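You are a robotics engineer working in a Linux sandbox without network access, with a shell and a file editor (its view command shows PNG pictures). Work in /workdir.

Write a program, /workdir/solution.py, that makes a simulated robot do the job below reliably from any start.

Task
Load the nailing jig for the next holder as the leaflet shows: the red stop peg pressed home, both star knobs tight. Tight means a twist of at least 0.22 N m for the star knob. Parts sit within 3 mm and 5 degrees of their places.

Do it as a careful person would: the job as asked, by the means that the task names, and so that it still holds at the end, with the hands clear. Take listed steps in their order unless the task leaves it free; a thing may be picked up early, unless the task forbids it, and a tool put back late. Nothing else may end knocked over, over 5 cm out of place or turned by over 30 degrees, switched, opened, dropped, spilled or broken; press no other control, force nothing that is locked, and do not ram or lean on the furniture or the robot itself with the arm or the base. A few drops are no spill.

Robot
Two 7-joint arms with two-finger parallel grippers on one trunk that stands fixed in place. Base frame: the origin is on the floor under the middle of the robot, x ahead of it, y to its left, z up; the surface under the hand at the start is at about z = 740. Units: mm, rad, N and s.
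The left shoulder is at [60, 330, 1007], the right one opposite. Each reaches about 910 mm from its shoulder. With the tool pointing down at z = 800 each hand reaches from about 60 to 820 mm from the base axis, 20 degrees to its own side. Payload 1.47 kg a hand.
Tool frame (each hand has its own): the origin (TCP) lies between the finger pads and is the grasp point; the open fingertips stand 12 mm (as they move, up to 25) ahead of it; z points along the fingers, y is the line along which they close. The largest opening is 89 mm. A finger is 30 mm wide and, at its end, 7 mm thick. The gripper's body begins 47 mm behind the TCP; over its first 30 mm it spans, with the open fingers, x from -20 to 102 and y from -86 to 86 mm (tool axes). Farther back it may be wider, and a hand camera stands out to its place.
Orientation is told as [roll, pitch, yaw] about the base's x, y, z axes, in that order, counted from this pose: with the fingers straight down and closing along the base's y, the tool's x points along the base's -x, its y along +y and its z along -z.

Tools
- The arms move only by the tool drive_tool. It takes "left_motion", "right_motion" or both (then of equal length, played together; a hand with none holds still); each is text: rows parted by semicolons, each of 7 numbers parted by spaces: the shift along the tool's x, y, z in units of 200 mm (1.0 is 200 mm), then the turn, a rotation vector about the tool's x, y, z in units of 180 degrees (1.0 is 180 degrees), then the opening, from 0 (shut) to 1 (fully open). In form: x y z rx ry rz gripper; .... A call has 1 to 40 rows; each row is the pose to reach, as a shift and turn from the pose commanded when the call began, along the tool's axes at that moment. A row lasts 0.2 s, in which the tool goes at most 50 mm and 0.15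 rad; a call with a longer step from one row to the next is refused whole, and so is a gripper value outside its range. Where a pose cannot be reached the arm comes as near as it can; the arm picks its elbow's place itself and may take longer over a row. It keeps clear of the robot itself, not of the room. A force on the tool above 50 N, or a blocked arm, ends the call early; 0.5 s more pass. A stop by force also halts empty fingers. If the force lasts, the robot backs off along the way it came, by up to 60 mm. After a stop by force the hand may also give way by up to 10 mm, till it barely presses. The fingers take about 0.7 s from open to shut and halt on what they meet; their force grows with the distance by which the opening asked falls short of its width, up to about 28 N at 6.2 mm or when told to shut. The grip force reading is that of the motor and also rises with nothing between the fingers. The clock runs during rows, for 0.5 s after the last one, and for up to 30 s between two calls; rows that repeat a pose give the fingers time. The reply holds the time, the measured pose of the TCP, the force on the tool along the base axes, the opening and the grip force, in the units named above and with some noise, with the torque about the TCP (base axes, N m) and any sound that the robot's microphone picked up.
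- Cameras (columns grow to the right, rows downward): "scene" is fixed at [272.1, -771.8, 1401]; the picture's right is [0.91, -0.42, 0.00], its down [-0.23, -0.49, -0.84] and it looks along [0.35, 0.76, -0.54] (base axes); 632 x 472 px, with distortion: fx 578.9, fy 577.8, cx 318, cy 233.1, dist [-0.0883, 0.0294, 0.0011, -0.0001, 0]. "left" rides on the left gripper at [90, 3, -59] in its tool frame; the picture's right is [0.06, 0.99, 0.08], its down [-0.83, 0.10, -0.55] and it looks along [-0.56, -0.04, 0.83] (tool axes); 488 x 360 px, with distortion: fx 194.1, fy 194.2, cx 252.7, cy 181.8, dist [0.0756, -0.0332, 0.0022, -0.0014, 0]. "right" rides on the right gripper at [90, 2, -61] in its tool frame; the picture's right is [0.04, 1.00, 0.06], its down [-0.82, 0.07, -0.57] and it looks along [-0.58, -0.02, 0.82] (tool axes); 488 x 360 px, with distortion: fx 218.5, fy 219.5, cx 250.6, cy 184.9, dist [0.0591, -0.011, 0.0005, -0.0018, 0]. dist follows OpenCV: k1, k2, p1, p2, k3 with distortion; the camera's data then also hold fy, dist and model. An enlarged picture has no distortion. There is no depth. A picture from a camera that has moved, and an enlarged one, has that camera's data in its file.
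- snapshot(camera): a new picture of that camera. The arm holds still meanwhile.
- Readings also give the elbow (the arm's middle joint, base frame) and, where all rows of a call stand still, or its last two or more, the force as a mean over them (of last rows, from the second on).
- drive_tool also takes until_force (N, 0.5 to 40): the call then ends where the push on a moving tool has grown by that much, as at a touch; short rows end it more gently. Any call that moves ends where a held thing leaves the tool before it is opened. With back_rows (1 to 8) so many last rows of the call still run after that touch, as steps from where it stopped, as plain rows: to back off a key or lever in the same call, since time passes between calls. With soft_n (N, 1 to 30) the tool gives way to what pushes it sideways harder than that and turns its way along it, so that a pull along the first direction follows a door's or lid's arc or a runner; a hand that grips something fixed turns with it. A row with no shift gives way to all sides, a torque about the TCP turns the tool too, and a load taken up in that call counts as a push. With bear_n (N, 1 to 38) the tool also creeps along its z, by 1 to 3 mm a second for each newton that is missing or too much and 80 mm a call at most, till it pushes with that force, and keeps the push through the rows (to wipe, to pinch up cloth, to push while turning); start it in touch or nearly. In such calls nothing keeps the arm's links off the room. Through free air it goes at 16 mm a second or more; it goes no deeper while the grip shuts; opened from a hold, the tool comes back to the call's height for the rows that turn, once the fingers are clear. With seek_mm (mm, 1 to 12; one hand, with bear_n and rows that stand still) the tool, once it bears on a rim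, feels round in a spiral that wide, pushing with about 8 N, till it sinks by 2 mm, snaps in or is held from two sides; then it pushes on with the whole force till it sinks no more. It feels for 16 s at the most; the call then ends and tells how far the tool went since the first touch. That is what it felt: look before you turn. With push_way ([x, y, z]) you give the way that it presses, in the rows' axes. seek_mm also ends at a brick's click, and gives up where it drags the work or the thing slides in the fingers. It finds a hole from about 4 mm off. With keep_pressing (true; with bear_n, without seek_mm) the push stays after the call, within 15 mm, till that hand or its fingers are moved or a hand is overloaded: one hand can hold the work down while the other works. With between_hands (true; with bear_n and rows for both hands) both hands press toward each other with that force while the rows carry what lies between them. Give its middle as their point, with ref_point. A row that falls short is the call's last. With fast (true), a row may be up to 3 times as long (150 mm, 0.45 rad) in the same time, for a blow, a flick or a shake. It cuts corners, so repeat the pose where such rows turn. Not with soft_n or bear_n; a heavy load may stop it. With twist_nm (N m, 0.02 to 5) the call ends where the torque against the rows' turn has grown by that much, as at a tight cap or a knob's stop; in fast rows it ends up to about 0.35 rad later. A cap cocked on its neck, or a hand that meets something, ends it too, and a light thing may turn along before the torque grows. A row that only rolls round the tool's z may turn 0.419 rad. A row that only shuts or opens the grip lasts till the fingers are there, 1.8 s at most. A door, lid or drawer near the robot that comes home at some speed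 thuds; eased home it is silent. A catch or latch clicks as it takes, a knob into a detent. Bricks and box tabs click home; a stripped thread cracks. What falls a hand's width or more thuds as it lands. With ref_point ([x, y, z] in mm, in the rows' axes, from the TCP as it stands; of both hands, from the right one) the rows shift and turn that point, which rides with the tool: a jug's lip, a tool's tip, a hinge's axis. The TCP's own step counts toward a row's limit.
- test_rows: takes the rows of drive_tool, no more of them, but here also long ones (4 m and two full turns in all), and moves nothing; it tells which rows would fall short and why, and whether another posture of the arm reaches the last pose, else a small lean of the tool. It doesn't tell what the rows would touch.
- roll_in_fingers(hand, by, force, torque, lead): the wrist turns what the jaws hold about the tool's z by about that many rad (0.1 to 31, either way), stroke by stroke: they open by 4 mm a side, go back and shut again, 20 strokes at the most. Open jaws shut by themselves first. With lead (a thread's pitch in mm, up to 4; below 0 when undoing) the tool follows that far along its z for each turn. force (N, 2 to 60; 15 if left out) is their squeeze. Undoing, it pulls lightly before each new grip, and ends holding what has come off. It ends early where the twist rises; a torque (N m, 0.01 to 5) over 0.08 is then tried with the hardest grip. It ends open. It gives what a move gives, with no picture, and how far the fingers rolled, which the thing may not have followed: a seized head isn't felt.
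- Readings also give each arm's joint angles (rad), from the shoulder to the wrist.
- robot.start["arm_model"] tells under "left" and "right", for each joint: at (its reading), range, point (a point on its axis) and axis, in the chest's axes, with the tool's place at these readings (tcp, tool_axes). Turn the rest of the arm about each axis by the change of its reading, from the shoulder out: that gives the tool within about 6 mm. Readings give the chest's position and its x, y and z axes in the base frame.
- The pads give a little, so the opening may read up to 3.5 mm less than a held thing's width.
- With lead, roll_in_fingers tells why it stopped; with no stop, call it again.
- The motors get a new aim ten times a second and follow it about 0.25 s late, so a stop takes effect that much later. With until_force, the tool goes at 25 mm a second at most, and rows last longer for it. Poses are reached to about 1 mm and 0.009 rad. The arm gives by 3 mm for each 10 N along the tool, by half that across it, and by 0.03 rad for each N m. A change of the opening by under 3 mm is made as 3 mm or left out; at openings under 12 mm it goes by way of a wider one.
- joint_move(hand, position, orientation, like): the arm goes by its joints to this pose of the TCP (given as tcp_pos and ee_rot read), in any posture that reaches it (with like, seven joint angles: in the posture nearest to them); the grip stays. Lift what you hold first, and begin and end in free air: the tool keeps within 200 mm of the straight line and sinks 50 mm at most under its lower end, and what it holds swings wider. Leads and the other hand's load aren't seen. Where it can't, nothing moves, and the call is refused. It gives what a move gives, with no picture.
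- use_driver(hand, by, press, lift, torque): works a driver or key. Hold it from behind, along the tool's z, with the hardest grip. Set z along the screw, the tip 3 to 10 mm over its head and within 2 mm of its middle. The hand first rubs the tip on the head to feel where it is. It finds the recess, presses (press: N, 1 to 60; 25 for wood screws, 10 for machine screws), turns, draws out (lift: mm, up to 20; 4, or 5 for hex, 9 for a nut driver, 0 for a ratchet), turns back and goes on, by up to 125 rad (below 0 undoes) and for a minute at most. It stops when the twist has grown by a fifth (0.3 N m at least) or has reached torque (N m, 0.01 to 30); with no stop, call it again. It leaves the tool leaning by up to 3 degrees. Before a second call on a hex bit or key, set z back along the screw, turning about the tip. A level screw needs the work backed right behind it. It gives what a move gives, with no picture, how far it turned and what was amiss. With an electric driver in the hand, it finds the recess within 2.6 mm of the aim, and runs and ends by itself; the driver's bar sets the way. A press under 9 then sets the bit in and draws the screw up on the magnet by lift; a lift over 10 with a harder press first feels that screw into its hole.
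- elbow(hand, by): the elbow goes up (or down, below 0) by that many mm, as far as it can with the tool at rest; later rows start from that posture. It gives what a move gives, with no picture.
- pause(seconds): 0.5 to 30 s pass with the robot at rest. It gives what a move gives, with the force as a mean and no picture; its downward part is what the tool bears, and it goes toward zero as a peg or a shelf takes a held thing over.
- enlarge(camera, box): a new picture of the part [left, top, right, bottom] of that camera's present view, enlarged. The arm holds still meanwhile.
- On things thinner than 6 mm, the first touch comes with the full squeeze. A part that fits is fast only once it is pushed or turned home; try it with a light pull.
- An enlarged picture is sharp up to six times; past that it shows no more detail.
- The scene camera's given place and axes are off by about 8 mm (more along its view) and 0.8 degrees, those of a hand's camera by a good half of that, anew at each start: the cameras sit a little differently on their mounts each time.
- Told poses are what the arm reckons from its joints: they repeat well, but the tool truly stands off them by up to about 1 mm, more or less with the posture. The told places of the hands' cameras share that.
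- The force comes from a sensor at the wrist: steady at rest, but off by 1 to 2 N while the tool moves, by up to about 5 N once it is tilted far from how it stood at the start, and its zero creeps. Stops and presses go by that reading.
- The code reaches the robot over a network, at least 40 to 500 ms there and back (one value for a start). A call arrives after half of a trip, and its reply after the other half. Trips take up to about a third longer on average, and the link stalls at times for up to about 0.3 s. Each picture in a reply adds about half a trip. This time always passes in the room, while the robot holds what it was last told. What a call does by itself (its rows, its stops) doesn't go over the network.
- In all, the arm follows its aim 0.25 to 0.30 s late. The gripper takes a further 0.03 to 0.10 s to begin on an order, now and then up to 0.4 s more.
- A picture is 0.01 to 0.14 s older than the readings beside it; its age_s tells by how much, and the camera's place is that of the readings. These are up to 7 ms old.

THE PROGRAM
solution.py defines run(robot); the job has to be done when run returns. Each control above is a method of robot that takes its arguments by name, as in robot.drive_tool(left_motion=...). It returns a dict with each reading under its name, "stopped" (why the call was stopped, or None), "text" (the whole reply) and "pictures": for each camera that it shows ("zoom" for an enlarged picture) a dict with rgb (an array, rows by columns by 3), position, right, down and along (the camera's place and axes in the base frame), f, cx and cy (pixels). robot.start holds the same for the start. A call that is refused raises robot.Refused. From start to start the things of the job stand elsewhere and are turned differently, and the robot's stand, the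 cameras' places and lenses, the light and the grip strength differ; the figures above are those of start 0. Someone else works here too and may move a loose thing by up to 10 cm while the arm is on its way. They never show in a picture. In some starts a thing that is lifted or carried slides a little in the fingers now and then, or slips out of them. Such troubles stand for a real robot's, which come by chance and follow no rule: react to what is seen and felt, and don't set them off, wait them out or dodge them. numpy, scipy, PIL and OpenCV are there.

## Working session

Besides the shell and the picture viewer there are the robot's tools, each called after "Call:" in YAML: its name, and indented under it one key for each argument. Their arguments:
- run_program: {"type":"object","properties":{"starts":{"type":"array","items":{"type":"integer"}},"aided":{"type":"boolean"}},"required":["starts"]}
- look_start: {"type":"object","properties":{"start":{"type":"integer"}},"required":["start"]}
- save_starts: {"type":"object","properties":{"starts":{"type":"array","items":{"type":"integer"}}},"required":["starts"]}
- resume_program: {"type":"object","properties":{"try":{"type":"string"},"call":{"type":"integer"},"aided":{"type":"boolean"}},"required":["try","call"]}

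Start 0 reads:
time: 0.0
left_tcp_pos: [377.5, 103.3, 1101.0]
left_ee_rot: [-0.002, 0.002, 0.002]
left_ft_force: [0.0, 0.0, 0.0]
left_moment: [0.0, 0.0, 0.0]
left_opening: 88.8
left_gripper_force: 0.1
left_joint angles: [0.89, -0.302, -0.225, 1.957, -0.065, 1.48, -2.457]
left_elbow: [45.1, 367.1, 1301.9]
right_tcp_pos: [388.6, -251.5, 1106.1]
right_ee_rot: [0.0, 0.0, -0.002]
right_ft_force: [0.0, 0.0, 0.0]
right_moment: [0.0, 0.0, 0.0]
right_opening: 88.8
right_gripper_force: 0.1
right_joint angles: [1.491, -0.808, -0.771, 2.044, -0.534, 1.719, -2.328]
right_elbow: [81.1, -518.0, 1237.0]
chest position: [0.0, -0.1, 1007.0]
chest axes: [[1.0, -0.0005, 0.0], [0.0005, 1.0, 0.0], [0.0, 0.0, 1.0]]
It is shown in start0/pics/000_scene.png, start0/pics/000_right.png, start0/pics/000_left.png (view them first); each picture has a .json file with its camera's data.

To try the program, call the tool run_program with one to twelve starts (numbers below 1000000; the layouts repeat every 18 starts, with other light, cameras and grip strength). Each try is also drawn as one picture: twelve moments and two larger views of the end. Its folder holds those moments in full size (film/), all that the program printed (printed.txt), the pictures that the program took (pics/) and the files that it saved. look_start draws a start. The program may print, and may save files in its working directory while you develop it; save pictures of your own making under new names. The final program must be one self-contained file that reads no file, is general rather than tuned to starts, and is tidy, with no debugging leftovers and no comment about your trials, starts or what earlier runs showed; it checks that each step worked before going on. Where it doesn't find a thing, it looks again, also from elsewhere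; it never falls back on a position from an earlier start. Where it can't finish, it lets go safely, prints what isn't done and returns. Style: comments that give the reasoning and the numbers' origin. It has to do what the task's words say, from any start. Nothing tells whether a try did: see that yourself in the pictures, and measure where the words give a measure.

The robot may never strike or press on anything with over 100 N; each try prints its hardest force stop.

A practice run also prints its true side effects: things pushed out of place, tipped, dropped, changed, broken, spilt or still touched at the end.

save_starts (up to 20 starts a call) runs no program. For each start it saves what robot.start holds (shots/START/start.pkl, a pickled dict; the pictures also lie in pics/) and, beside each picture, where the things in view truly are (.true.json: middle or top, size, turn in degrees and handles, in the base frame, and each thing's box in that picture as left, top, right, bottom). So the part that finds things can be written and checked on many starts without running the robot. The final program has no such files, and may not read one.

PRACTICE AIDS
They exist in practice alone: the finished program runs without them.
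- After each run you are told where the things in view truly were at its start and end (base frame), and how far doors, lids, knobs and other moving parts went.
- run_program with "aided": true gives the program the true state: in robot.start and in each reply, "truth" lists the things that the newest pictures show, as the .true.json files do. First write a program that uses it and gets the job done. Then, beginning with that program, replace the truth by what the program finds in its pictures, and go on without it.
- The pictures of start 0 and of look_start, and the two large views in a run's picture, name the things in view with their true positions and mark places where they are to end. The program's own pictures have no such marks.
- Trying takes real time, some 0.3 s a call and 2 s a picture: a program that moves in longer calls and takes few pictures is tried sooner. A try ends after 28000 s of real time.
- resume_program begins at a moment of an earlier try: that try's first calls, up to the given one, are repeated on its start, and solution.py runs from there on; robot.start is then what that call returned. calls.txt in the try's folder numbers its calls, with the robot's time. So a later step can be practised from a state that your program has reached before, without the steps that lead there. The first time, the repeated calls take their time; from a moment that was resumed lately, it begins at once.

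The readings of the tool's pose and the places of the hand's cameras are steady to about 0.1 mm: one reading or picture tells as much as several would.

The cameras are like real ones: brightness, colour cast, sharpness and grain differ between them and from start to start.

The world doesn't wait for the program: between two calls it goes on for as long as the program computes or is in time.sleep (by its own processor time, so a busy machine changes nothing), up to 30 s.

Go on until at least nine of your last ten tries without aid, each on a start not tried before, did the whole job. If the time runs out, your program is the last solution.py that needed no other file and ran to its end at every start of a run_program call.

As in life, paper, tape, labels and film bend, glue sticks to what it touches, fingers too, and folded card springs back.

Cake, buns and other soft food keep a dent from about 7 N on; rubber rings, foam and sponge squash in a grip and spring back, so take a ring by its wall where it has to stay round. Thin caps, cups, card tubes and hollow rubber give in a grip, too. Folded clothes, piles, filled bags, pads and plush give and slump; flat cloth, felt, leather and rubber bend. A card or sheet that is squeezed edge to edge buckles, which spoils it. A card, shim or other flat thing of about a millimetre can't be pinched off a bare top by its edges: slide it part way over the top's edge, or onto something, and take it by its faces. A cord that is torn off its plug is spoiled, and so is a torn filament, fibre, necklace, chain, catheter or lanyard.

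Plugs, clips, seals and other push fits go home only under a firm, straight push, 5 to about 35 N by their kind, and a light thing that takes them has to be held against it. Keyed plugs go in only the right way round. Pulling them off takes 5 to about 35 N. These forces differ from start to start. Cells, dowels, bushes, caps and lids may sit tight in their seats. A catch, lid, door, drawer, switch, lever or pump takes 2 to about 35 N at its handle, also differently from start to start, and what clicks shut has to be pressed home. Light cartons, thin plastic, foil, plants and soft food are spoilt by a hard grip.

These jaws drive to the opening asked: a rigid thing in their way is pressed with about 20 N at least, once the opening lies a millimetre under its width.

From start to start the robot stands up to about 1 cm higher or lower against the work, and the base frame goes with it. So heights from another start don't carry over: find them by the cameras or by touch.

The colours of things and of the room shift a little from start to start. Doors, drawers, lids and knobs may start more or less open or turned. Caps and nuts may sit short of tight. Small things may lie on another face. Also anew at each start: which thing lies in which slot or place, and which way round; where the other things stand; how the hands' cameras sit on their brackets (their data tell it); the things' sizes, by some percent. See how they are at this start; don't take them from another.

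```bash
cd /workdir; ls -laR . | head -50; cat start0/pics/*.json; nproc; free -g; python3 -V
```

```text
.:
total 16
drwxr-xr-x  4 agent agent 4096 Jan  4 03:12 .
drwxr-xr-x 22 root  root  4096 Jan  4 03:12 ..
drwxr-xr-x  2 agent agent 4096 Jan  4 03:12 pics
drwxr-xr-x  3 agent agent 4096 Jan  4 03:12 start0

./pics:
total 8
drwxr-xr-x 2 agent agent 4096 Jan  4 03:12 .
drwxr-xr-x 4 agent agent 4096 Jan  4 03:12 ..

./start0:
total 12
drwxr-xr-x 3 agent agent 4096 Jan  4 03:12 .
drwxr-xr-x 4 agent agent 4096 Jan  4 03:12 ..
drwxr-xr-x 2 agent agent 4096 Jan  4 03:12 pics

./start0/pics:
total 872
drwxr-xr-x 2 agent agent   4096 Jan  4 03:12 .
drwxr-xr-x 3 agent agent   4096 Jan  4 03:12 ..
-rw-r--r-- 1 agent agent    275 Jan  1  1970 000_left.json
-rw-r--r-- 1 agent agent 241247 Jan  1  1970 000_left.png
-rw-r--r-- 1 agent agent    275 Jan  1  1970 000_right.json
-rw-r--r-- 1 agent agent 216203 Jan  1  1970 000_right.png
-rw-r--r-- 1 agent agent    274 Jan  1  1970 000_scene.json
-rw-r--r-- 1 agent agent 410737 Jan  1  1970 000_scene.png
{"position": [288.3, 105.5, 1161.1], "right": [-0.0633, 0.9944, -0.0844], "down": [0.8274, 0.0996, 0.5527], "along": [0.5581, -0.0348, -0.829], "f": 194.1, "cx": 252.7, "cy": 181.8, "fy": 194.2, "dist": [0.0756, -0.0332, 0.0022, -0.0014, 0], "model": "radial", "age_s": 0.04}{"position": [298.2, -250.5, 1166.9], "right": [-0.0425, 0.9973, -0.0592], "down": [0.816, 0.0688, 0.5739], "along": [0.5764, -0.0239, -0.8168], "f": 218.5, "cx": 250.6, "cy": 184.9, "fy": 219.5, "dist": [0.0591, -0.011, 0.0005, -0.0018, 0], "model": "radial", "age_s": 0.05}{"position": [272.1, -771.8, 1401.0], "right": [0.9095, -0.4157, 0.0], "down": [-0.2258, -0.494, -0.8396], "along": [0.349, 0.7636, -0.5432], "f": 578.9, "cx": 318.0, "cy": 233.1, "fy": 577.8, "dist":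 [-0.0883, 0.0294, 0.0011, -0.0001, 0], "model": "radial", "age_s": 0.033}2
               total        used        free      shared  buff/cache   available
Mem:               3           0           3           0           0           3
Swap:              0           0           0
Python 3.13.15
```

View /workdir/start0/pics/000_scene.png

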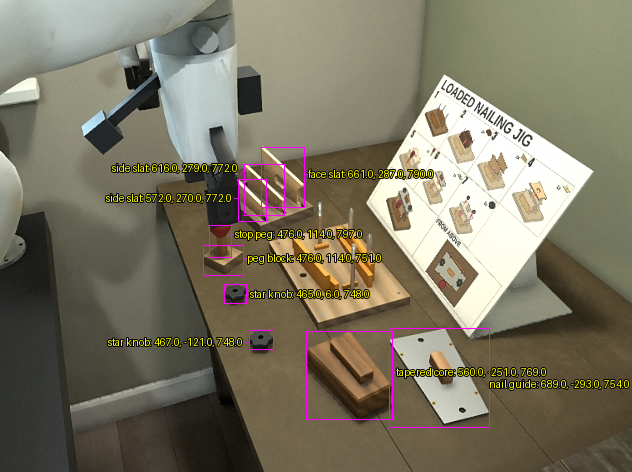

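View /workdir/start0/pics/000_right.png

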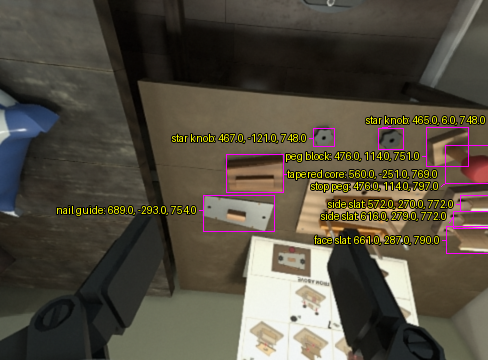

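View /workdir/start0/pics/000_left.png

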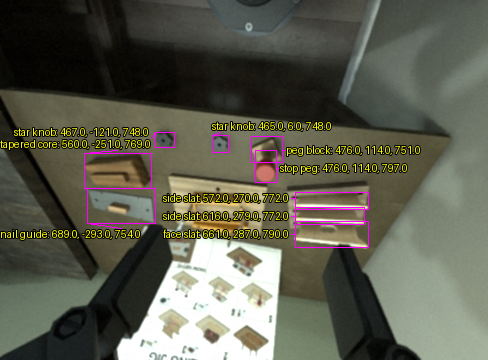

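Call:
save_starts:
  starts: [0,1,2,3,4,5,6,7,8,9,10,11,12,13,14,15,16,17]

```text
shots/0: start.pkl, pics/000_scene.true.json, pics/000_right.true.json, pics/000_left.true.json
shots/1: start.pkl, pics/000_scene.true.json, pics/000_right.true.json, pics/000_left.true.json
shots/2: start.pkl, pics/000_scene.true.json, pics/000_right.true.json, pics/000_left.true.json
shots/3: start.pkl, pics/000_scene.true.json, pics/000_right.true.json, pics/000_left.true.json
shots/4: start.pkl, pics/000_scene.true.json, pics/000_right.true.json, pics/000_left.true.json
shots/5: start.pkl, pics/000_scene.true.json, pics/000_right.true.json, pics/000_left.true.json
shots/6: start.pkl, pics/000_scene.true.json, pics/000_right.true.json, pics/000_left.true.json
shots/7: start.pkl, pics/000_scene.true.json, pics/000_right.true.json, pics/000_left.true.json
shots/8: start.pkl, pics/000_scene.true.json, pics/000_right.true.json, pics/000_left.true.json
shots/9: start.pkl, pics/000_scene.true.json, pics/000_right.true.json, pics/000_left.true.json
shots/10: start.pkl, pics/000_scene.true.json, pics/000_right.true.json, pics/000_left.true.json
shots/11: start.pkl, pics/000_scene.true.json, pics/000_right.true.json, pics/000_left.true.json
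shots/12: start.pkl, pics/000_scene.true.json, pics/000_right.true.json, pics/000_left.true.json
shots/13: start.pkl, pics/000_scene.true.json, pics/000_right.true.json, pics/000_left.true.json
shots/14: start.pkl, pics/000_scene.true.json, pics/000_right.true.json, pics/000_left.true.json
shots/15: start.pkl, pics/000_scene.true.json, pics/000_right.true.json, pics/000_left.true.json
shots/16: start.pkl, pics/000_scene.true.json, pics/000_right.true.json, pics/000_left.true.json
shots/17: start.pkl, pics/000_scene.true.json, pics/000_right.true.json, pics/000_left.true.json
```

```bash
cd /workdir; cat > solution.py <<'E'
import numpy as np
from PIL import Image
def run(robot):
    print(robot.start.keys())
    print(robot.start['text'])
    print(robot.start.get('truth'))
    print(robot.start['arm_model'])
    for i,b in enumerate([[360,60,600,340],[400,70,520,170],[480,110,600,230],[370,130,490,250],[410,210,520,320],[260,190,420,340],[230,130,330,230],[190,200,290,360],[300,320,500,440]]):
        r=robot.enlarge(camera='scene',box=b)
        p=r['pictures']['zoom']
        print({k:v for k,v in p.items() if k!='rgb'},p['rgb'].shape)
        print(r['text'])
E
```

```text
(no output)
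```

Call:
run_program:
  starts: [0]
  aided: true

```text
start 0: the program ran to its end; ended at 5 s after 9 calls; force stops 0; side effects: none; picture: runs/002_start0/film.png
truly, at the start (base frame, mm): side slat middle [616.0, 279.0, 772.0], turned -78.0 degrees; side slat middle [572.0, 270.0, 772.0], turned -78.0 degrees; tapered core middle [560.0, -251.0, 769.0], turned -83.0 degrees; face slat middle [661.0, 287.0, 790.0], turned -78.0 degrees; nail guide middle [689.0, -293.0, 754.0], turned -99.0 degrees; stop peg middle [476.0, 114.0, 797.0], turned 86.0 degrees; star knob middle [465.0, 6.0, 748.0], turned -91.0 degrees; star knob middle [467.0, -121.0, 748.0], turned -114.0 degrees; peg block middle [476.0, 114.0, 751.0], turned -60.0 degrees
truly, at the end (base frame, mm): side slat middle [616.0, 279.0, 772.0], turned -78.0 degrees; side slat middle [572.0, 270.0, 772.0], turned -78.0 degrees; tapered core middle [560.0, -251.0, 769.0], turned -83.0 degrees; face slat middle [661.0, 287.0, 790.0], turned -78.0 degrees; nail guide middle [689.0, -293.0, 754.0], turned -99.0 degrees; stop peg middle [476.0, 114.0, 797.0], turned 86.0 degrees; star knob middle [465.0, 6.0, 748.0], turned -91.0 degrees; star knob middle [467.0, -121.0, 748.0], turned -114.0 degrees; peg block middle [476.0, 114.0, 751.0], turned -60.0 degrees
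49 ,  0.7636, -0.5432]), 'f': 949.5, 'cx': 86.3, 'cy': 292.9, 'age_s': 0.037} (472, 632, 3)
1.64 times; it has an f, cx and cy of its own
{'position': array([ 272.1, -771.8, 1401. ]), 'right': array([ 0.9095, -0.4157,  0.    ]), 'down': array([-0.2258, -0.494 , -0.8396]), 'along': array([ 0.349 ,  0.7636, -0.5432]), 'f': 2653.4, 'cx': -344.0, 'cy': 763.0, 'age_s': 0.032} (472, 632, 3)
4.58 times; it has an f, cx and cy of its own
{'position': array([ 272.1, -771.8, 1401. ]), 'right': array([ 0.9095, -0.4157,  0.    ]), 'down': array([-0.2258, -0.494 , -0.8396]), 'along': array([ 0.349 ,  0.7636, -0.5432]), 'f': 2216.3, 'cx': -549.7, 'cy': 484.5, 'age_s': 0.048} (472, 632, 3)
3.83 times; it has an f, cx and cy of its own
{'position': array([ 272.1, -771.8, 1401. ]), 'right': array([ 0.9095, -0.4157,  0.    ]), 'down': array([-0.2258, -0.494 , -0.8396]), 'along': array([ 0.349 ,  0.7636, -0.5432]), 'f': 2251.6, 'cx': -123.5, 'cy': 406.3, 'age_s': 0.043} (472, 632, 3)
3.89 times; it has an f, cx and cy of its own
{'position': array([ 272.1, -771.8, 1401. ]), 'right': array([ 0.9095, -0.4157,  0.    ]), 'down': array([-0.2258, -0.494 , -0.8396]), 'along': array([ 0.349 ,  0.7636, -0.5432]), 'f': 2451.6, 'cx': -312.5, 'cy': 99.5, 'age_s': 0.048} (472, 632, 3)
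4.23 times; it has an f, cx and cy of its own
{'position': array([ 272.1, -771.8, 1401. ]), 'right': array([ 0.9095, -0.4157,  0.    ]), 'down': array([-0.2258, -0.494 , -0.8396]), 'along': array([ 0.349 ,  0.7636, -0.5432]), 'f': 1811.8, 'cx': 246.5, 'cy': 135.6, 'age_s': 0.027} (472, 632, 3)
3.13 times; it has an f, cx and cy of its own
{'position': array([ 272.1, -771.8, 1401. ]), 'right': array([ 0.9095, -0.4157,  0.    ]), 'down': array([-0.2258, -0.494 , -0.8396]), 'along': array([ 0.349 ,  0.7636, -0.5432]), 'f': 2713.1, 'cx': 495.0, 'cy': 486.9, 'age_s': 0.046} (472, 632, 3)
4.69 times; it has an f, cx and cy of its own
{'position': array([ 272.1, -771.8, 1401. ]), 'right': array([ 0.9095, -0.4157,  0.    ]), 'down': array([-0.2258, -0.494 , -0.8396]), 'along': array([ 0.349 ,  0.7636, -0.5432]), 'f': 1694.0, 'cx': 545.7, 'cy': 97.5, 'age_s': 0.041} (472, 632, 3)
2.93 times; it has an f, cx and cy of its own
{'position': array([ 272.1, -771.8, 1401. ]), 'right': array([ 0.9095, -0.4157,  0.    ]), 'down': array([-0.2258, -0.494 , -0.8396]), 'along': array([ 0.349 ,  0.7636, -0.5432]), 'f': 1796.9, 'cx': 56.2, 'cy': -226.7, 'age_s': 0.056} (472, 632, 3)
3.10 times; it has an f, cx and cy of its own
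```

```bash
cd /workdir; ls runs runs/002_start0 runs/002_start0/pics; head -c 7000 runs/002_start0/printed.txt; echo; cat shots/0/pics/000_scene.true.json
```

```text
runs:
002_start0

runs/002_start0:
calls.txt
film
film.png
pics
printed.txt
solution.py

runs/002_start0/pics:
000_left.json
000_left.png
000_right.json
000_right.png
000_scene.json
000_scene.png
001_zoom.json
001_zoom.png
002_zoom.json
002_zoom.png
003_zoom.json
003_zoom.png
004_zoom.json
004_zoom.png
005_zoom.json
005_zoom.png
006_zoom.json
006_zoom.png
007_zoom.json
007_zoom.png
008_zoom.json
008_zoom.png
009_zoom.json
009_zoom.png
dict_keys(['stopped', 'text', 'time', 'left_tcp_pos', 'left_ee_rot', 'left_ft_force', 'left_moment', 'left_opening', 'left_gripper_force', 'left_joint angles', 'left_elbow', 'right_tcp_pos', 'right_ee_rot', 'right_ft_force', 'right_moment', 'right_opening', 'right_gripper_force', 'right_joint angles', 'right_elbow', 'chest position', 'chest axes', 'truth', 'pictures', 'arm_model'])
time: 0.0
left_tcp_pos: [377.5, 103.3, 1101.0]
left_ee_rot: [-0.002, 0.002, 0.002]
left_ft_force: [0.0, 0.0, 0.0]
left_moment: [0.0, 0.0, 0.0]
left_opening: 88.8
left_gripper_force: 0.1
left_joint angles: [0.89, -0.302, -0.225, 1.957, -0.065, 1.48, -2.457]
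left_elbow: [45.1, 367.1, 1301.9]
right_tcp_pos: [388.6, -251.5, 1106.1]
right_ee_rot: [0.0, 0.0, -0.002]
right_ft_force: [0.0, 0.0, 0.0]
right_moment: [0.0, 0.0, 0.0]
right_opening: 88.8
right_gripper_force: 0.1
right_joint angles: [1.491, -0.808, -0.771, 2.044, -0.534, 1.719, -2.328]
right_elbow: [81.1, -518.0, 1237.0]
chest position: [0.0, -0.1, 1007.0]
chest axes: [[1.0, -0.0005, 0.0], [0.0005, 1.0, 0.0], [0.0, 0.0, 1.0]]
[{'name': 'side slat', 'centre': [616.0, 279.0, 772.0], 'size': [157.0, 8.0, 66.0], 'yaw': -78.0, 'tilt': 7, 'foot_top_z': [729.0, 814.0]}, {'name': 'side slat', 'centre': [572.0, 270.0, 772.0], 'size': [157.0, 8.0, 66.0], 'yaw': -78.0, 'tilt': 7, 'foot_top_z': [729.0, 814.0]}, {'name': 'tapered core', 'centre': [560.0, -251.0, 769.0], 'size': [121.0, 77.0, 59.0], 'yaw': -83.0, 'tilt': 0, 'foot_top_z': [740.0, 798.0]}, {'name': 'face slat', 'centre': [661.0, 287.0, 790.0], 'size': [159.0, 97.0, 8.0], 'yaw': -78.0, 'tilt': 90, 'foot_top_z': [735.0, 845.0]}, {'name': 'nail guide', 'centre': [689.0, -293.0, 754.0], 'size': [174.0, 97.0, 28.0], 'yaw': -99.0, 'tilt': 0, 'foot_top_z': [740.0, 768.0]}, {'name': 'stop peg', 'centre': [476.0, 114.0, 797.0], 'size': [39.0, 39.0, 97.0], 'yaw': 86.0, 'tilt': 0, 'foot_top_z': [749.0, 846.0]}, {'name': 'star knob', 'centre': [465.0, 6.0, 748.0], 'size': [36.0, 36.0, 17.0], 'yaw': -91.0, 'tilt': 0, 'foot_top_z': [740.0, 757.0]}, {'name': 'star knob', 'centre': [467.0, -121.0, 748.0], 'size': [36.0, 36.0, 17.0], 'yaw': -114.0, 'tilt': 0, 'foot_top_z': [740.0, 757.0]}, {'name': 'peg block', 'centre': [476.0, 114.0, 751.0], 'size': [52.0, 52.0, 22.0], 'yaw': -60.0, 'tilt': 0, 'foot_top_z': [740.0, 762.0]}]
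{'left': {'at': [0.89082, -0.30159, -0.22515, 1.95669, -0.06493, 1.47986, -2.45742], 'range': [[-3.05433, 3.05433], [-2.02458, 2.05949], [-3.05433, 3.05433], [-0.05236, 3.15905], [-3.05433, 3.05433], [-1.65806, 3.10669], [-3.05433, 3.05433]], 'point': [[60.0, 330.0, 0.0], [60.0, 330.0, 0.0], [5.3, 397.7, 279.8], [45.1, 367.1, 295.0], [318.7, 151.7, 340.8], [318.7, 151.7, 340.8], [377.6, 103.8, 243.8]], 'axis': [[0.0, 0.0, -1.0], [0.7776, 0.6287, 0.0], [0.1868, -0.231, -0.9549], [0.6239, 0.7787, -0.0663], [-0.7734, 0.6274, 0.091], [0.6299, 0.7767, -0.0018], [0.0013, 0.0012, 1.0]], 'slides': [False, False, False, False, False, False, False], 'tcp': [377.4, 103.6, 94.0], 'tool_axes': [[-1.0, -0.0027, 0.0013], [-0.0027, 1.0, -0.0012], [-0.0013, -0.0012, -1.0]]}, 'right': {'at': [1.49051, -0.80739, -0.77109, 2.04291, -0.53407, 1.71828, -2.32809], 'range': [[-3.05433, 3.05433], [-2.02458, 2.05949], [-3.05433, 3.05433], [-0.05236, 3.15905], [-3.05433, 3.05433], [-1.65806, 3.10669], [-3.05433, 3.05433]], 'point': [[60.0, -330.0, 0.0], [60.0, -330.0, 0.0], [43.0, -541.0, 202.6], [81.6, -518.0, 229.8], [336.5, -306.4, 346.1], [336.5, -306.4, 346.1], [388.8, -251.2, 249.1]], 'axis': [[0.0, 0.0, 1.0], [-0.9968, 0.0802, 0.0], [-0.058, -0.7202, 0.6914], [-0.6762, 0.5378, 0.5035], [0.6804, 0.7179, 0.1471], [-0.7258, 0.6879, 0.0], [0.0, 0.0, -1.0]], 'slides': [False, False, False, False, False, False, False], 'tcp': [388.8, -251.2, 99.3], 'tool_axes': [[-1.0, 0.0014, 0.0], [0.0014, 1.0, 0.0], [0.0, 0.0, -1.0]]}}
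{'position': array([ 272.1, -771.8, 1401. ]), 'right': array([ 0.9095, -0.4157,  0.    ]), 'down': array([-0.2258, -0.494 , -0.8396]), 'along': array([ 0.349 ,  0.7636, -0.5432]), 'f': 949.5, 'cx': 86.3, 'cy': 292.9, 'age_s': 0.037} (472, 632, 3)
1.64 times; it has an f, cx and cy of its own
{'position': array([ 272.1, -771.8, 1401. ]), 'right': array([ 0.9095, -0.4157,  0.    ]), 'down': array([-0.2258, -0.494 , -0.8396]), 'along': array([ 0.349 ,  0.7636, -0.5432]), 'f': 2653.4, 'cx': -344.0, 'cy': 763.0, 'age_s': 0.032} (472, 632, 3)
4.58 times; it has an f, cx and cy of its own
{'position': array([ 272.1, -771.8, 1401. ]), 'right': array([ 0.9095, -0.4157,  0.    ]), 'down': array([-0.2258, -0.494 , -0.8396]), 'along': array([ 0.349 ,  0.7636, -0.5432]), 'f': 2216.3, 'cx': -549.7, 'cy': 484.5, 'age_s': 0.048} (472, 632, 3)
3.83 times; it has an f, cx and cy of its own
{'position': array([ 272.1, -771.8, 1401. ]), 'right': array([ 0.9095, -0.4157,  0.    ]), 'down': array([-0.2258, -0.494 , -0.8396]), 'along': array([ 0.349 ,  0.7636, -0.5432]), 'f': 2251.6, 'cx': -123.5, 'cy': 406.3, 'age_s': 0.043} (472, 632, 3)
3.89 times; it has an f, cx and cy of its own
{'position': array([ 272.1, -771.8, 1401. ]), 'right': array([ 0.9095, -0.4157,  0.    ]), 'down': array([-0.2258, -0.494 , -0.8396]), 'along': array([ 0.349 ,  0.7636, -0.5432]), 'f': 2451.6, 'cx': -312.5, 'cy': 99.5, 'age_s': 0.048} (472, 632, 3)
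4.23 times; it has an f, cx and cy of its own
{'position': array([ 272.1, -771.8, 1401. ]), 'right': array([ 0.9095, -0.4157,  0.    ]), 'down': array([-0.2258, -0.494 , -0.8396]), 'along': array([ 0.349 ,  0.7636, -0.5432]), 'f': 1811.8, 'cx': 246.5, 'cy': 135.6, 'age_s': 0.027} (472, 632, 3)
3.13 times; it has an f, cx and cy of its own
{'position': array([ 272.1, -771.8, 1401. ]), 'right': array([ 0.9095, -0.4157,  0.    ]), 'down': array([-0.2258, -0.494 , -0.8396]), 'along': array([ 0.349 ,  0.7636, -0.5432]), 'f': 2713.1, 'cx': 495.0, 'cy': 486.9, 'age_s': 0.046} (472, 632, 3)
4.69 times; it has an f, cx and cy of its own
{'position': array([ 272.1, -771.8, 1401. ]), 'right': array([ 0.9095, -0.4157,  0.    ]), 'down': array([-0.2258, -0.494 , -0.8396]), 'along': array([ 0.349 ,  0.7636, -0.5432]), 'f': 1694.0, 'cx': 545.7, 'cy': 97.5, 'age_s': 0.041} (472, 632, 3)
2.93 times; it has an f, cx and cy of its own
{'position': array([ 272.1, -771.8, 1401. ]), 'right': array([ 0.9095, -0.4157,  0.    ]), 'down': array([-0.2258, -0.494 , -0.8396]), 'along': array([ 0.349 ,  0.7636, -0.5432]), 'f': 1796.9, 'cx': 56.2, 'cy': -226.7, 'age_s': 0.056} (472, 632, 3)
3.10 times; it has an f, cx and cy of its own

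{"time_s": 0.0, "things": [{"name": "side slat", "centre": [616.0, 279.0, 772.0], "size": [157.0, 8.0, 66.0], "yaw": -78.0, "tilt": 7, "foot_top_z": [729.0, 814.0], "box": [244, 164, 284, 215]}, {"name": "side slat", "centre": [572.0, 270.0, 772.0], "size": [157.0, 8.0, 66.0], "yaw": -78.0, "tilt": 7, "foot_top_z": [729.0, 814.0], "box": [238, 179, 266, 221]}, {"name": "tapered core", "centre": [560.0, -251.0, 769.0], "size": [121.0, 77.0, 59.0], "yaw": -83.0, "tilt": 0, "foot_top_z": [740.0, 798.0], "box": [306, 331, 392, 419]}, {"name": "face slat", "centre": [661.0, 287.0, 790.0], "size": [159.0, 97.0, 8.0], "yaw": -78.0, "tilt": 90, "foot_top_z": [735.0, 845.0], "box": [261, 147, 304, 207]}, {"name": "nail guide", "centre": [689.0, -293.0, 754.0], "size": [174.0, 97.0, 28.0], "yaw": -99.0, "tilt": 0, "foot_top_z": [740.0, 768.0], "box": [389, 328, 489, 427]}, {"name": "stop peg", "centre": [476.0, 114.0, 797.0], "size": [39.0, 39.0, 97.0], "yaw": 86.0, "tilt": 0, "foot_top_z": [749.0, 846.0], "box": [209, 225, 231, 257]}, {"name": "star knob", "centre": [465.0, 6.0, 748.0], "size": [36.0, 36.0, 17.0], "yaw": -91.0, "tilt": 0, "foot_top_z": [740.0, 757.0], "box": [224, 284, 246, 303]}, {"name": "star knob", "centre": [467.0, -121.0, 748.0], "size": [36.0, 36.0, 17.0], "yaw": -114.0, "tilt": 0, "foot_top_z": [740.0, 757.0], "box": [249, 330, 273, 349]}, {"name": "peg block", "centre": [476.0, 114.0, 751.0], "size": [52.0, 52.0, 22.0], "yaw": -60.0, "tilt": 0, "foot_top_z": [740.0, 762.0], "box": [203, 245, 243, 275]}]}
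```

View /workdir/runs/002_start0/pics/001_zoom.png

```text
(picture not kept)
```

View /workdir/runs/002_start0/pics/002_zoom.png

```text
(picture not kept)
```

View /workdir/runs/002_start0/pics/003_zoom.png

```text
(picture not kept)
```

View /workdir/runs/002_start0/pics/004_zoom.png

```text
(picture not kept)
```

View /workdir/runs/002_start0/pics/005_zoom.png

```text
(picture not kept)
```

View /workdir/runs/002_start0/pics/006_zoom.png

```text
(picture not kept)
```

View /workdir/runs/002_start0/pics/007_zoom.png

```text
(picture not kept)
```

View /workdir/runs/002_start0/pics/008_zoom.png

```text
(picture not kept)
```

View /workdir/runs/002_start0/pics/009_zoom.png

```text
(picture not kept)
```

```bash
cd /workdir; mkdir -p dev; cat > dev/sheet.py <<'E'
import pickle,json,numpy as np
from PIL import Image
ims=[]
for s in range(18):
    d=pickle.load(open(f'shots/{s}/start.pkl','rb'))
    ims.append(d['pictures']['scene']['rgb'])
    p=d['pictures']['scene']
    print(s,'cam',p['position'],p['along'],p['f'],'L',d['left_tcp_pos'],d['left_ee_rot'],'R',d['right_tcp_pos'], d['pictures']['left']['f'],d['pictures']['right']['f'],d['pictures']['left']['rgb'].shape)
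    th={}
    for c in ['scene','left','right']:
        for t in json.load(open(f'shots/{s}/pics/000_{c}.true.json'))['things']:
            th[(t['name'],tuple(t['centre']))]=t
    for k in sorted(th):
        t=th[k];print('    ',t['name'],t['centre'],t['size'],t['yaw'],t['tilt'],t['foot_top_z'])
for j in range(3):
    W=Image.new('RGB',(632*3,472*2))
    for i in range(6):
        W.paste(Image.fromarray(ims[j*6+i]),((i%3)*632,(i//3)*472))
    W.save(f'dev/sheet{j}.png')
E
python3 dev/sheet.py
```

```text
0 cam [ 272.1 -771.8 1401. ] [ 0.349   0.7636 -0.5432] 578.9 L [377.5, 103.3, 1101.0] [-0.002, 0.002, 0.002] R [388.6, -251.5, 1106.1] 194.1 218.5 (360, 488, 3)
     face slat [661.0, 287.0, 790.0] [159.0, 97.0, 8.0] -78.0 90 [735.0, 845.0]
     nail guide [689.0, -293.0, 754.0] [174.0, 97.0, 28.0] -99.0 0 [740.0, 768.0]
     peg block [476.0, 114.0, 751.0] [52.0, 52.0, 22.0] -60.0 0 [740.0, 762.0]
     side slat [572.0, 270.0, 772.0] [157.0, 8.0, 66.0] -78.0 7 [729.0, 814.0]
     side slat [616.0, 279.0, 772.0] [157.0, 8.0, 66.0] -78.0 7 [729.0, 814.0]
     star knob [465.0, 6.0, 748.0] [36.0, 36.0, 17.0] -91.0 0 [740.0, 757.0]
     star knob [467.0, -121.0, 748.0] [36.0, 36.0, 17.0] -114.0 0 [740.0, 757.0]
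     stop peg [476.0, 114.0, 797.0] [39.0, 39.0, 97.0] 86.0 0 [749.0, 846.0]
     tapered core [560.0, -251.0, 769.0] [121.0, 77.0, 59.0] -83.0 0 [740.0, 798.0]
1 cam [ 145.  -539.2 1447.4] [ 0.5783  0.5277 -0.6221] 553.3 L [377.1, 105.0, 1095.2] [0.0, 0.0, 0.0] R [363.8, -146.3, 1126.9] 177.6 209.9 (360, 488, 3)
     face slat [556.0, 289.0, 789.0] [152.0, 92.0, 7.0] 110.0 90 [737.0, 841.0]
     nail guide [708.0, -209.0, 755.0] [166.0, 93.0, 27.0] -99.0 0 [741.0, 768.0]
     peg block [509.0, 168.0, 752.0] [50.0, 50.0, 21.0] -61.0 0 [741.0, 763.0]
     side slat [597.0, 304.0, 772.0] [150.0, 7.0, 63.0] -70.0 7 [731.0, 813.0]
     side slat [638.0, 318.0, 772.0] [150.0, 7.0, 63.0] 110.0 7 [731.0, 813.0]
     star knob [491.0, -23.0, 750.0] [34.0, 34.0, 16.0] -94.0 0 [741.0, 758.0]
     star knob [506.0, -111.0, 750.0] [34.0, 34.0, 16.0] -90.0 0 [741.0, 758.0]
     stop peg [509.0, 168.0, 796.0] [38.0, 38.0, 93.0] -156.0 0 [750.0, 843.0]
     tapered core [535.0, -209.0, 769.0] [116.0, 73.0, 56.0] -56.0 0 [741.0, 797.0]
2 cam [ 405.1 -526.2 1699.5] [ 0.1831  0.5326 -0.8263] 547.1 L [428.2, 174.1, 1066.1] [0.0, -0.002, 0.0] R [331.3, -208.8, 1125.5] 168.6 207.6 (360, 488, 3)
     face slat [628.0, 297.0, 791.0] [156.0, 95.0, 7.0] -87.0 90 [737.0, 845.0]
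     nail guide [727.0, -285.0, 756.0] [170.0, 95.0, 28.0] -84.0 0 [742.0, 770.0]
     peg block [482.0, 123.0, 753.0] [51.0, 51.0, 22.0] -126.0 0 [742.0, 764.0]
     side slat [539.0, 294.0, 774.0] [154.0, 7.0, 65.0] -87.0 7 [732.0, 815.0]
     side slat [583.0, 296.0, 774.0] [154.0, 7.0, 65.0] -87.0 7 [732.0, 815.0]
     slat stand [583.0, 295.0, 754.0] [182.0, 129.0, 24.0] -87.0 0 [742.0, 766.0]
     star knob [482.0, -19.0, 751.0] [35.0, 35.0, 17.0] -91.0 0 [742.0, 759.0]
     star knob [604.0, -230.0, 751.0] [35.0, 35.0, 17.0] -105.0 0 [742.0, 759.0]
     stop peg [482.0, 123.0, 799.0] [39.0, 39.0, 95.0] -17.0 0 [751.0, 846.0]
     tapered core [518.0, -234.0, 771.0] [119.0, 75.0, 57.0] -81.0 0 [742.0, 800.0]
3 cam [  167.2 -1025.1  1567. ] [ 0.2908  0.8039 -0.5187] 602.4 L [427.9, 175.8, 1039.5] [0.002, 0.0, -0.002] R [355.5, -163.8, 1094.0] 206.0 222.1 (360, 488, 3)
     face slat [633.0, 314.0, 783.0] [152.0, 92.0, 7.0] 84.0 90 [730.0, 835.0]
     nail guide [719.0, -225.0, 749.0] [165.0, 93.0, 27.0] -78.0 0 [735.0, 762.0]
     peg block [533.0, 88.0, 746.0] [50.0, 50.0, 21.0] -55.0 0 [735.0, 756.0]
     side slat [590.0, 319.0, 765.0] [149.0, 7.0, 63.0] -96.0 7 [725.0, 806.0]
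     side slat [676.0, 308.0, 765.0] [149.0, 7.0, 63.0] 84.0 7 [725.0, 806.0]
     slat stand [633.0, 314.0, 747.0] [177.0, 125.0, 23.0] -96.0 0 [735.0, 758.0]
     star knob [440.0, -23.0, 743.0] [34.0, 34.0, 16.0] -46.0 0 [735.0, 751.0]
     star knob [597.0, -178.0, 743.0] [34.0, 34.0, 16.0] -61.0 0 [735.0, 751.0]
     stop peg [533.0, 88.0, 790.0] [37.0, 37.0, 92.0] -179.0 0 [744.0, 836.0]
     tapered core [480.0, -187.0, 763.0] [115.0, 73.0, 56.0] -73.0 0 [735.0, 791.0]
4 cam [-305.4 -561.8 2262.1] [ 0.5346  0.2576 -0.8049] 573.2 L [371.8, 123.4, 1117.0] [0.0, 0.0, 0.002] R [400.4, -232.6, 1049.3] 186.9 184.3 (360, 488, 3)
     face slat [628.0, 191.0, 788.0] [157.0, 96.0, 7.0] 84.0 90 [734.0, 843.0]
     nail guide [709.0, -330.0, 753.0] [171.0, 96.0, 28.0] -115.0 0 [739.0, 767.0]
     peg block [532.0, 121.0, 750.0] [52.0, 52.0, 22.0] -124.0 0 [739.0, 761.0]
     side slat [673.0, 186.0, 771.0] [155.0, 7.0, 66.0] -96.0 7 [729.0, 813.0]
     side slat [717.0, 180.0, 771.0] [155.0, 7.0, 66.0] 84.0 7 [729.0, 813.0]
     star knob [492.0, -40.0, 748.0] [35.0, 35.0, 17.0] -114.0 0 [739.0, 756.0]
     star knob [514.0, -137.0, 748.0] [35.0, 35.0, 17.0] -91.0 0 [739.0, 756.0]
     stop peg [532.0, 121.0, 796.0] [39.0, 39.0, 96.0] 51.0 0 [748.0, 844.0]
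     tapered core [517.0, -302.0, 768.0] [119.0, 76.0, 58.0] -135.0 0 [739.0, 797.0]
5 cam [ 413.4 -209.8 1819.9] [ 0.2316  0.1757 -0.9568] 551.7 L [442.9, 134.0, 1037.3] [0.0, 0.0, 0.0] R [459.8, -239.0, 1068.3] 203.2 210.2 (360, 488, 3)
     face slat [657.0, 236.0, 788.0] [152.0, 93.0, 7.0] -91.0 90 [736.0, 841.0]
     nail guide [720.0, -287.0, 754.0] [166.0, 93.0, 27.0] -79.0 0 [741.0, 768.0]
     peg block [486.0, 107.0, 751.0] [50.0, 50.0, 21.0] -126.0 0 [741.0, 762.0]
     side slat [614.0, 238.0, 771.0] [150.0, 7.0, 64.0] -91.0 7 [730.0, 812.0]
     side slat [701.0, 236.0, 771.0] [150.0, 7.0, 64.0] -91.0 7 [730.0, 812.0]
     slat stand [657.0, 236.0, 752.0] [177.0, 125.0, 23.0] -91.0 0 [741.0, 764.0]
     star knob [479.0, -117.0, 749.0] [34.0, 34.0, 16.0] -70.0 0 [741.0, 757.0]
     star knob [496.0, -23.0, 749.0] [34.0, 34.0, 16.0] -81.0 0 [741.0, 757.0]
     stop peg [486.0, 107.0, 796.0] [38.0, 38.0, 93.0] 165.0 0 [749.0, 842.0]
     tapered core [582.0, -315.0, 769.0] [116.0, 73.0, 56.0] -107.0 0 [741.0, 797.0]
6 cam [ 125.4 -911.8 1578.5] [ 0.3916  0.7372 -0.5506] 608.4 L [418.7, 197.2, 1047.9] [0.0, 0.0, -0.002] R [440.9, -142.1, 1054.3] 218.6 174.2 (360, 488, 3)
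     face slat [677.0, 264.0, 780.0] [150.0, 91.0, 7.0] -79.0 90 [728.0, 831.0]
     nail guide [752.0, -173.0, 746.0] [163.0, 91.0, 27.0] -70.0 0 [733.0, 760.0]
     peg block [478.0, 191.0, 743.0] [49.0, 49.0, 21.0] -43.0 0 [733.0, 754.0]
     side slat [593.0, 248.0, 763.0] [147.0, 7.0, 62.0] -79.0 7 [723.0, 803.0]
     side slat [635.0, 257.0, 763.0] [147.0, 7.0, 62.0] -79.0 7 [723.0, 803.0]
     slat stand [635.0, 256.0, 744.0] [174.0, 123.0, 23.0] -79.0 0 [733.0, 756.0]
     star knob [538.0, -57.0, 741.0] [34.0, 34.0, 16.0] -108.0 0 [733.0, 749.0]
     star knob [567.0, 68.0, 741.0] [34.0, 34.0, 16.0] -103.0 0 [733.0, 749.0]
     stop peg [478.0, 191.0, 787.0] [37.0, 37.0, 91.0] -10.0 0 [742.0, 833.0]
     tapered core [549.0, -179.0, 760.0] [114.0, 72.0, 55.0] -98.0 0 [733.0, 788.0]
7 cam [ 527.8 -748.4 1457.5] [ 0.0291  0.7573 -0.6524] 512.9 L [373.1, 120.5, 1099.0] [0.0, 0.0, 0.004] R [435.9, -249.0, 1052.1] 209.2 209.8 (360, 488, 3)
     face slat [607.0, 259.0, 792.0] [147.0, 90.0, 7.0] 104.0 90 [742.0, 843.0]
     nail guide [723.0, -269.0, 759.0] [160.0, 90.0, 26.0] -105.0 0 [746.0, 772.0]
     peg block [522.0, 34.0, 756.0] [48.0, 48.0, 21.0] -64.0 0 [746.0, 767.0]
     side slat [566.0, 249.0, 776.0] [145.0, 7.0, 61.0] -76.0 7 [736.0, 815.0]
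     side slat [648.0, 268.0, 776.0] [145.0, 7.0, 61.0] 104.0 7 [736.0, 815.0]
     slat stand [607.0, 258.0, 757.0] [172.0, 121.0, 22.0] -76.0 0 [746.0, 769.0]
     star knob [473.0, -38.0, 754.0] [33.0, 33.0, 16.0] -80.0 0 [746.0, 762.0]
     star knob [497.0, -101.0, 754.0] [33.0, 33.0, 16.0] -70.0 0 [746.0, 762.0]
     stop peg [522.0, 34.0, 799.0] [36.0, 36.0, 90.0] -29.0 0 [755.0, 844.0]
     tapered core [591.0, -217.0, 773.0] [112.0, 71.0, 54.0] -92.0 0 [746.0, 800.0]
8 cam [ 505.3 -712.2 1462.7] [ 0.0882  0.7508 -0.6546] 541.0 L [372.7, 120.3, 1119.6] [0.0, 0.0, 0.0] R [357.1, -161.2, 1113.2] 194.1 198.3 (360, 488, 3)
     face slat [677.0, 250.0, 795.0] [149.0, 91.0, 7.0] -86.0 90 [743.0, 846.0]
     nail guide [682.0, -240.0, 761.0] [162.0, 91.0, 26.0] -73.0 0 [748.0, 774.0]
     peg block [468.0, 134.0, 758.0] [49.0, 49.0, 21.0] -126.0 0 [748.0, 769.0]
     side slat [592.0, 246.0, 778.0] [147.0, 7.0, 62.0] -86.0 7 [738.0, 818.0]
     side slat [634.0, 248.0, 778.0] [147.0, 7.0, 62.0] -86.0 7 [738.0, 818.0]
     star knob [503.0, -5.0, 756.0] [33.0, 33.0, 16.0] -52.0 0 [748.0, 764.0]
     star knob [547.0, -31.0, 756.0] [33.0, 33.0, 16.0] -86.0 0 [748.0, 764.0]
     stop peg [468.0, 134.0, 802.0] [37.0, 37.0, 91.0] 147.0 0 [757.0, 847.0]
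     tapered core [541.0, -238.0, 775.0] [113.0, 72.0, 55.0] -113.0 0 [748.0, 803.0]
9 cam [ 375.9 -683.2 1533.9] [ 0.1884  0.672  -0.7162] 548.3 L [379.6, 96.9, 1108.7] [0.0, 0.0, 0.002] R [401.5, -230.0, 1045.5] 192.5 202.6 (360, 488, 3)
     face slat [611.0, 198.0, 795.0] [162.0, 98.0, 8.0] 68.0 90 [739.0, 850.0]
     nail guide [657.0, -292.0, 758.0] [176.0, 99.0, 29.0] -90.0 0 [744.0, 773.0]
     peg block [511.0, 14.0, 755.0] [53.0, 53.0, 23.0] -107.0 0 [744.0, 767.0]
     side slat [653.0, 180.0, 776.0] [159.0, 8.0, 68.0] -112.0 7 [733.0, 820.0]
     side slat [696.0, 161.0, 776.0] [159.0, 8.0, 68.0] 68.0 7 [733.0, 820.0]
     star knob [422.0, -152.0, 753.0] [36.0, 36.0, 17.0] -77.0 0 [744.0, 761.0]
     star knob [453.0, -52.0, 753.0] [36.0, 36.0, 17.0] -105.0 0 [744.0, 761.0]
     stop peg [511.0, 14.0, 803.0] [40.0, 40.0, 99.0] 178.0 0 [753.0, 852.0]
     tapered core [508.0, -288.0, 774.0] [123.0, 78.0, 60.0] -95.0 0 [744.0, 804.0]
10 cam [ 318.2 -555.9 1610.3] [ 0.3548  0.5413 -0.7623] 564.8 L [375.2, 111.8, 1097.3] [0.0, 0.0, 0.0] R [356.0, -162.6, 1091.0] 202.8 208.3 (360, 488, 3)
     face slat [650.0, 327.0, 789.0] [151.0, 91.0, 7.0] -70.0 90 [738.0, 841.0]
     nail guide [756.0, -203.0, 756.0] [164.0, 92.0, 27.0] -91.0 0 [742.0, 769.0]
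     peg block [486.0, 87.0, 753.0] [50.0, 50.0, 21.0] -60.0 0 [742.0, 763.0]
     side slat [569.0, 299.0, 772.0] [148.0, 7.0, 63.0] -70.0 7 [732.0, 813.0]
     side slat [610.0, 314.0, 772.0] [148.0, 7.0, 63.0] -70.0 7 [732.0, 813.0]
     star knob [483.0, -18.0, 750.0] [34.0, 34.0, 16.0] -104.0 0 [742.0, 758.0]
     star knob [548.0, -28.0, 750.0] [34.0, 34.0, 16.0] -52.0 0 [742.0, 758.0]
     stop peg [486.0, 87.0, 797.0] [37.0, 37.0, 92.0] 111.0 0 [751.0, 842.0]
     tapered core [570.0, -253.0, 770.0] [114.0, 72.0, 55.0] -66.0 0 [742.0, 798.0]
11 cam [ 429.8 -711.  1491.2] [ 0.1267  0.7219 -0.6802] 533.8 L [371.8, 123.3, 1104.1] [0.0, 0.0, 0.0] R [435.1, -245.0, 1067.2] 216.2 176.4 (360, 488, 3)
     face slat [559.0, 263.0, 783.0] [148.0, 90.0, 7.0] 62.0 90 [732.0, 834.0]
     nail guide [707.0, -275.0, 750.0] [161.0, 90.0, 26.0] -79.0 0 [737.0, 763.0]
     peg block [460.0, 16.0, 747.0] [49.0, 49.0, 21.0] -84.0 0 [737.0, 758.0]
     side slat [522.0, 283.0, 767.0] [145.0, 7.0, 62.0] -118.0 7 [727.0, 806.0]
     side slat [596.0, 242.0, 767.0] [145.0, 7.0, 62.0] 62.0 7 [727.0, 806.0]
     slat stand [559.0, 263.0, 748.0] [172.0, 121.0, 22.0] -118.0 0 [737.0, 760.0]
     star knob [449.0, -111.0, 745.0] [33.0, 33.0, 16.0] -84.0 0 [737.0, 753.0]
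     star knob [481.0, -39.0, 745.0] [33.0, 33.0, 16.0] -71.0 0 [737.0, 753.0]
     stop peg [460.0, 16.0, 790.0] [36.0, 36.0, 90.0] 80.0 0 [746.0, 835.0]
     tapered core [529.0, -230.0, 764.0] [112.0, 71.0, 54.0] -102.0 0 [737.0, 791.0]
12 cam [-1.8200e+01  8.0000e-01  1.4942e+03] [ 0.6431  0.0062 -0.7657] 332.7 L [458.8, 59.7, 998.9] [0.0, 0.0, 0.0] R [414.2, -310.5, 1021.8] 181.7 165.8 (360, 488, 3)
     face slat [566.0, 235.0, 782.0] [151.0, 92.0, 7.0] -81.0 90 [730.0, 834.0]
     nail guide [708.0, -322.0, 748.0] [165.0, 92.0, 27.0] -97.0 0 [735.0, 762.0]
     peg block [477.0, 54.0, 745.0] [50.0, 50.0, 21.0] -89.0 0 [735.0, 756.0]
     side slat [609.0, 243.0, 765.0] [149.0, 7.0, 63.0] -81.0 7 [724.0, 805.0]
     side slat [651.0, 249.0, 765.0] [149.0, 7.0, 63.0] -81.0 7 [724.0, 805.0]
     slat stand [609.0, 242.0, 746.0] [176.0, 125.0, 23.0] -81.0 0 [735.0, 758.0]
     star knob [480.0, -125.0, 743.0] [34.0, 34.0, 16.0] -86.0 0 [735.0, 751.0]
     star knob [577.0, -185.0, 743.0] [34.0, 34.0, 16.0] -121.0 0 [735.0, 751.0]
     stop peg [477.0, 54.0, 789.0] [37.0, 37.0, 92.0] -121.0 0 [743.0, 835.0]
     tapered core [550.0, -304.0, 762.0] [115.0, 73.0, 56.0] -54.0 0 [735.0, 790.0]
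13 cam [  24.3 -636.4 1942. ] [ 0.4312  0.401  -0.8082] 602.4 L [450.0, 108.4, 1036.1] [-0.002, 0.0, 0.0] R [423.0, -326.9, 1065.7] 208.8 188.6 (360, 488, 3)
     face slat [602.0, 206.0, 795.0] [162.0, 99.0, 8.0] 112.0 90 [739.0, 851.0]
     nail guide [671.0, -345.0, 759.0] [177.0, 99.0, 29.0] -98.0 0 [744.0, 773.0]
     peg block [508.0, 59.0, 756.0] [53.0, 53.0, 23.0] -96.0 0 [744.0, 767.0]
     side slat [644.0, 223.0, 777.0] [159.0, 8.0, 68.0] -68.0 7 [733.0, 820.0]
     side slat [688.0, 240.0, 777.0] [159.0, 8.0, 68.0] 112.0 7 [733.0, 820.0]
     slat stand [645.0, 223.0, 757.0] [189.0, 133.0, 25.0] -68.0 0 [744.0, 769.0]
     star knob [467.0, -168.0, 753.0] [36.0, 36.0, 17.0] -108.0 0 [744.0, 762.0]
     star knob [502.0, -56.0, 753.0] [36.0, 36.0, 17.0] -105.0 0 [744.0, 762.0]
     stop peg [508.0, 59.0, 803.0] [40.0, 40.0, 99.0] -37.0 0 [754.0, 852.0]
     tapered core [469.0, -276.0, 774.0] [123.0, 78.0, 60.0] -111.0 0 [744.0, 804.0]
14 cam [ 264.3 -735.5 1397.5] [ 0.3732  0.7778 -0.5057] 595.4 L [366.9, 135.9, 1097.9] [-0.002, 0.002, -0.002] R [432.1, -164.8, 1065.2] 206.2 189.4 (360, 488, 3)
     face slat [613.0, 327.0, 796.0] [152.0, 92.0, 7.0] 92.0 90 [744.0, 848.0]
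     nail guide [760.0, -233.0, 762.0] [165.0, 92.0, 27.0] -116.0 0 [749.0, 776.0]
     peg block [532.0, 145.0, 760.0] [50.0, 50.0, 21.0] -43.0 0 [749.0, 770.0]
     side slat [570.0, 326.0, 779.0] [149.0, 7.0, 63.0] -88.0 7 [739.0, 820.0]
     side slat [657.0, 327.0, 779.0] [149.0, 7.0, 63.0] 92.0 7 [739.0, 820.0]
     star knob [484.0, -111.0, 757.0] [34.0, 34.0, 16.0] -98.0 0 [749.0, 765.0]
     star knob [517.0, -16.0, 757.0] [34.0, 34.0, 16.0] -78.0 0 [749.0, 765.0]
     stop peg [532.0, 145.0, 804.0] [37.0, 37.0, 92.0] -40.0 0 [758.0, 850.0]
     tapered core [597.0, -177.0, 777.0] [115.0, 73.0, 56.0] -82.0 0 [749.0, 805.0]
15 cam [ 245.6 -742.1 1391.6] [ 0.3592  0.7557 -0.5476] 564.2 L [372.0, 122.9, 1078.5] [0.0, 0.0, 0.002] R [377.7, -268.1, 1113.0] 181.8 211.6 (360, 488, 3)
     face slat [642.0, 261.0, 795.0] [147.0, 89.0, 7.0] -111.0 90 [744.0, 846.0]
     nail guide [703.0, -281.0, 762.0] [160.0, 90.0, 26.0] -59.0 0 [749.0, 775.0]
     peg block [482.0, 89.0, 759.0] [48.0, 48.0, 21.0] -103.0 0 [749.0, 770.0]
     side slat [604.0, 278.0, 778.0] [145.0, 7.0, 61.0] -111.0 7 [739.0, 818.0]
     side slat [682.0, 247.0, 778.0] [145.0, 7.0, 61.0] -111.0 7 [739.0, 818.0]
     slat stand [642.0, 262.0, 760.0] [171.0, 121.0, 22.0] -111.0 0 [749.0, 771.0]
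     star knob [483.0, -99.0, 757.0] [33.0, 33.0, 16.0] -98.0 0 [749.0, 765.0]
     star knob [500.0, -30.0, 757.0] [33.0, 33.0, 16.0] -133.0 0 [749.0, 765.0]
     stop peg [482.0, 89.0, 802.0] [36.0, 36.0, 90.0] 84.0 0 [757.0, 847.0]
     tapered core [526.0, -290.0, 776.0] [112.0, 71.0, 54.0] -93.0 0 [749.0, 803.0]
16 cam [ 337.8 -493.8 1579.8] [ 0.3549  0.5478 -0.7576] 579.2 L [368.2, 131.9, 1098.2] [0.0, 0.0, -0.001] R [361.9, -150.6, 1108.3] 198.9 185.5 (360, 488, 3)
     face slat [738.0, 232.0, 788.0] [149.0, 91.0, 7.0] -118.0 90 [737.0, 839.0]
     nail guide [743.0, -204.0, 755.0] [162.0, 91.0, 26.0] -88.0 0 [741.0, 768.0]
     peg block [552.0, 140.0, 752.0] [49.0, 49.0, 21.0] -49.0 0 [741.0, 762.0]
     side slat [663.0, 273.0, 771.0] [146.0, 7.0, 62.0] -118.0 7 [731.0, 811.0]
     side slat [701.0, 253.0, 771.0] [146.0, 7.0, 62.0] -118.0 7 [731.0, 811.0]
     star knob [507.0, -108.0, 750.0] [33.0, 33.0, 16.0] -124.0 0 [741.0, 758.0]
     star knob [533.0, 3.0, 750.0] [33.0, 33.0, 16.0] -93.0 0 [741.0, 758.0]
     stop peg [552.0, 140.0, 795.0] [37.0, 37.0, 91.0] 79.0 0 [750.0, 841.0]
     tapered core [577.0, -196.0, 769.0] [113.0, 72.0, 55.0] -90.0 0 [741.0, 796.0]
17 cam [ 200.9 -628.2 1465.2] [ 0.4217  0.6715 -0.6093] 597.0 L [375.2, 112.7, 1136.0] [0.0, 0.0, 0.0] R [345.8, -183.6, 1118.1] 169.4 220.9 (360, 488, 3)
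     face slat [661.0, 279.0, 789.0] [158.0, 96.0, 8.0] -105.0 90 [735.0, 843.0]
     nail guide [730.0, -235.0, 754.0] [172.0, 96.0, 28.0] -67.0 0 [739.0, 768.0]
     peg block [531.0, 65.0, 751.0] [52.0, 52.0, 22.0] -96.0 0 [739.0, 762.0]
     side slat [704.0, 268.0, 771.0] [155.0, 8.0, 66.0] 75.0 7 [729.0, 813.0]
     side slat [748.0, 257.0, 771.0] [155.0, 8.0, 66.0] 75.0 7 [729.0, 813.0]
     star knob [492.0, -73.0, 748.0] [35.0, 35.0, 17.0] -142.0 0 [739.0, 757.0]
     star knob [507.0, 8.0, 748.0] [35.0, 35.0, 17.0] -118.0 0 [739.0, 757.0]
     stop peg [531.0, 65.0, 797.0] [39.0, 39.0, 96.0] -44.0 0 [749.0, 845.0]
     tapered core [563.0, -223.0, 769.0] [120.0, 76.0, 58.0] -87.0 0 [739.0, 798.0]
```

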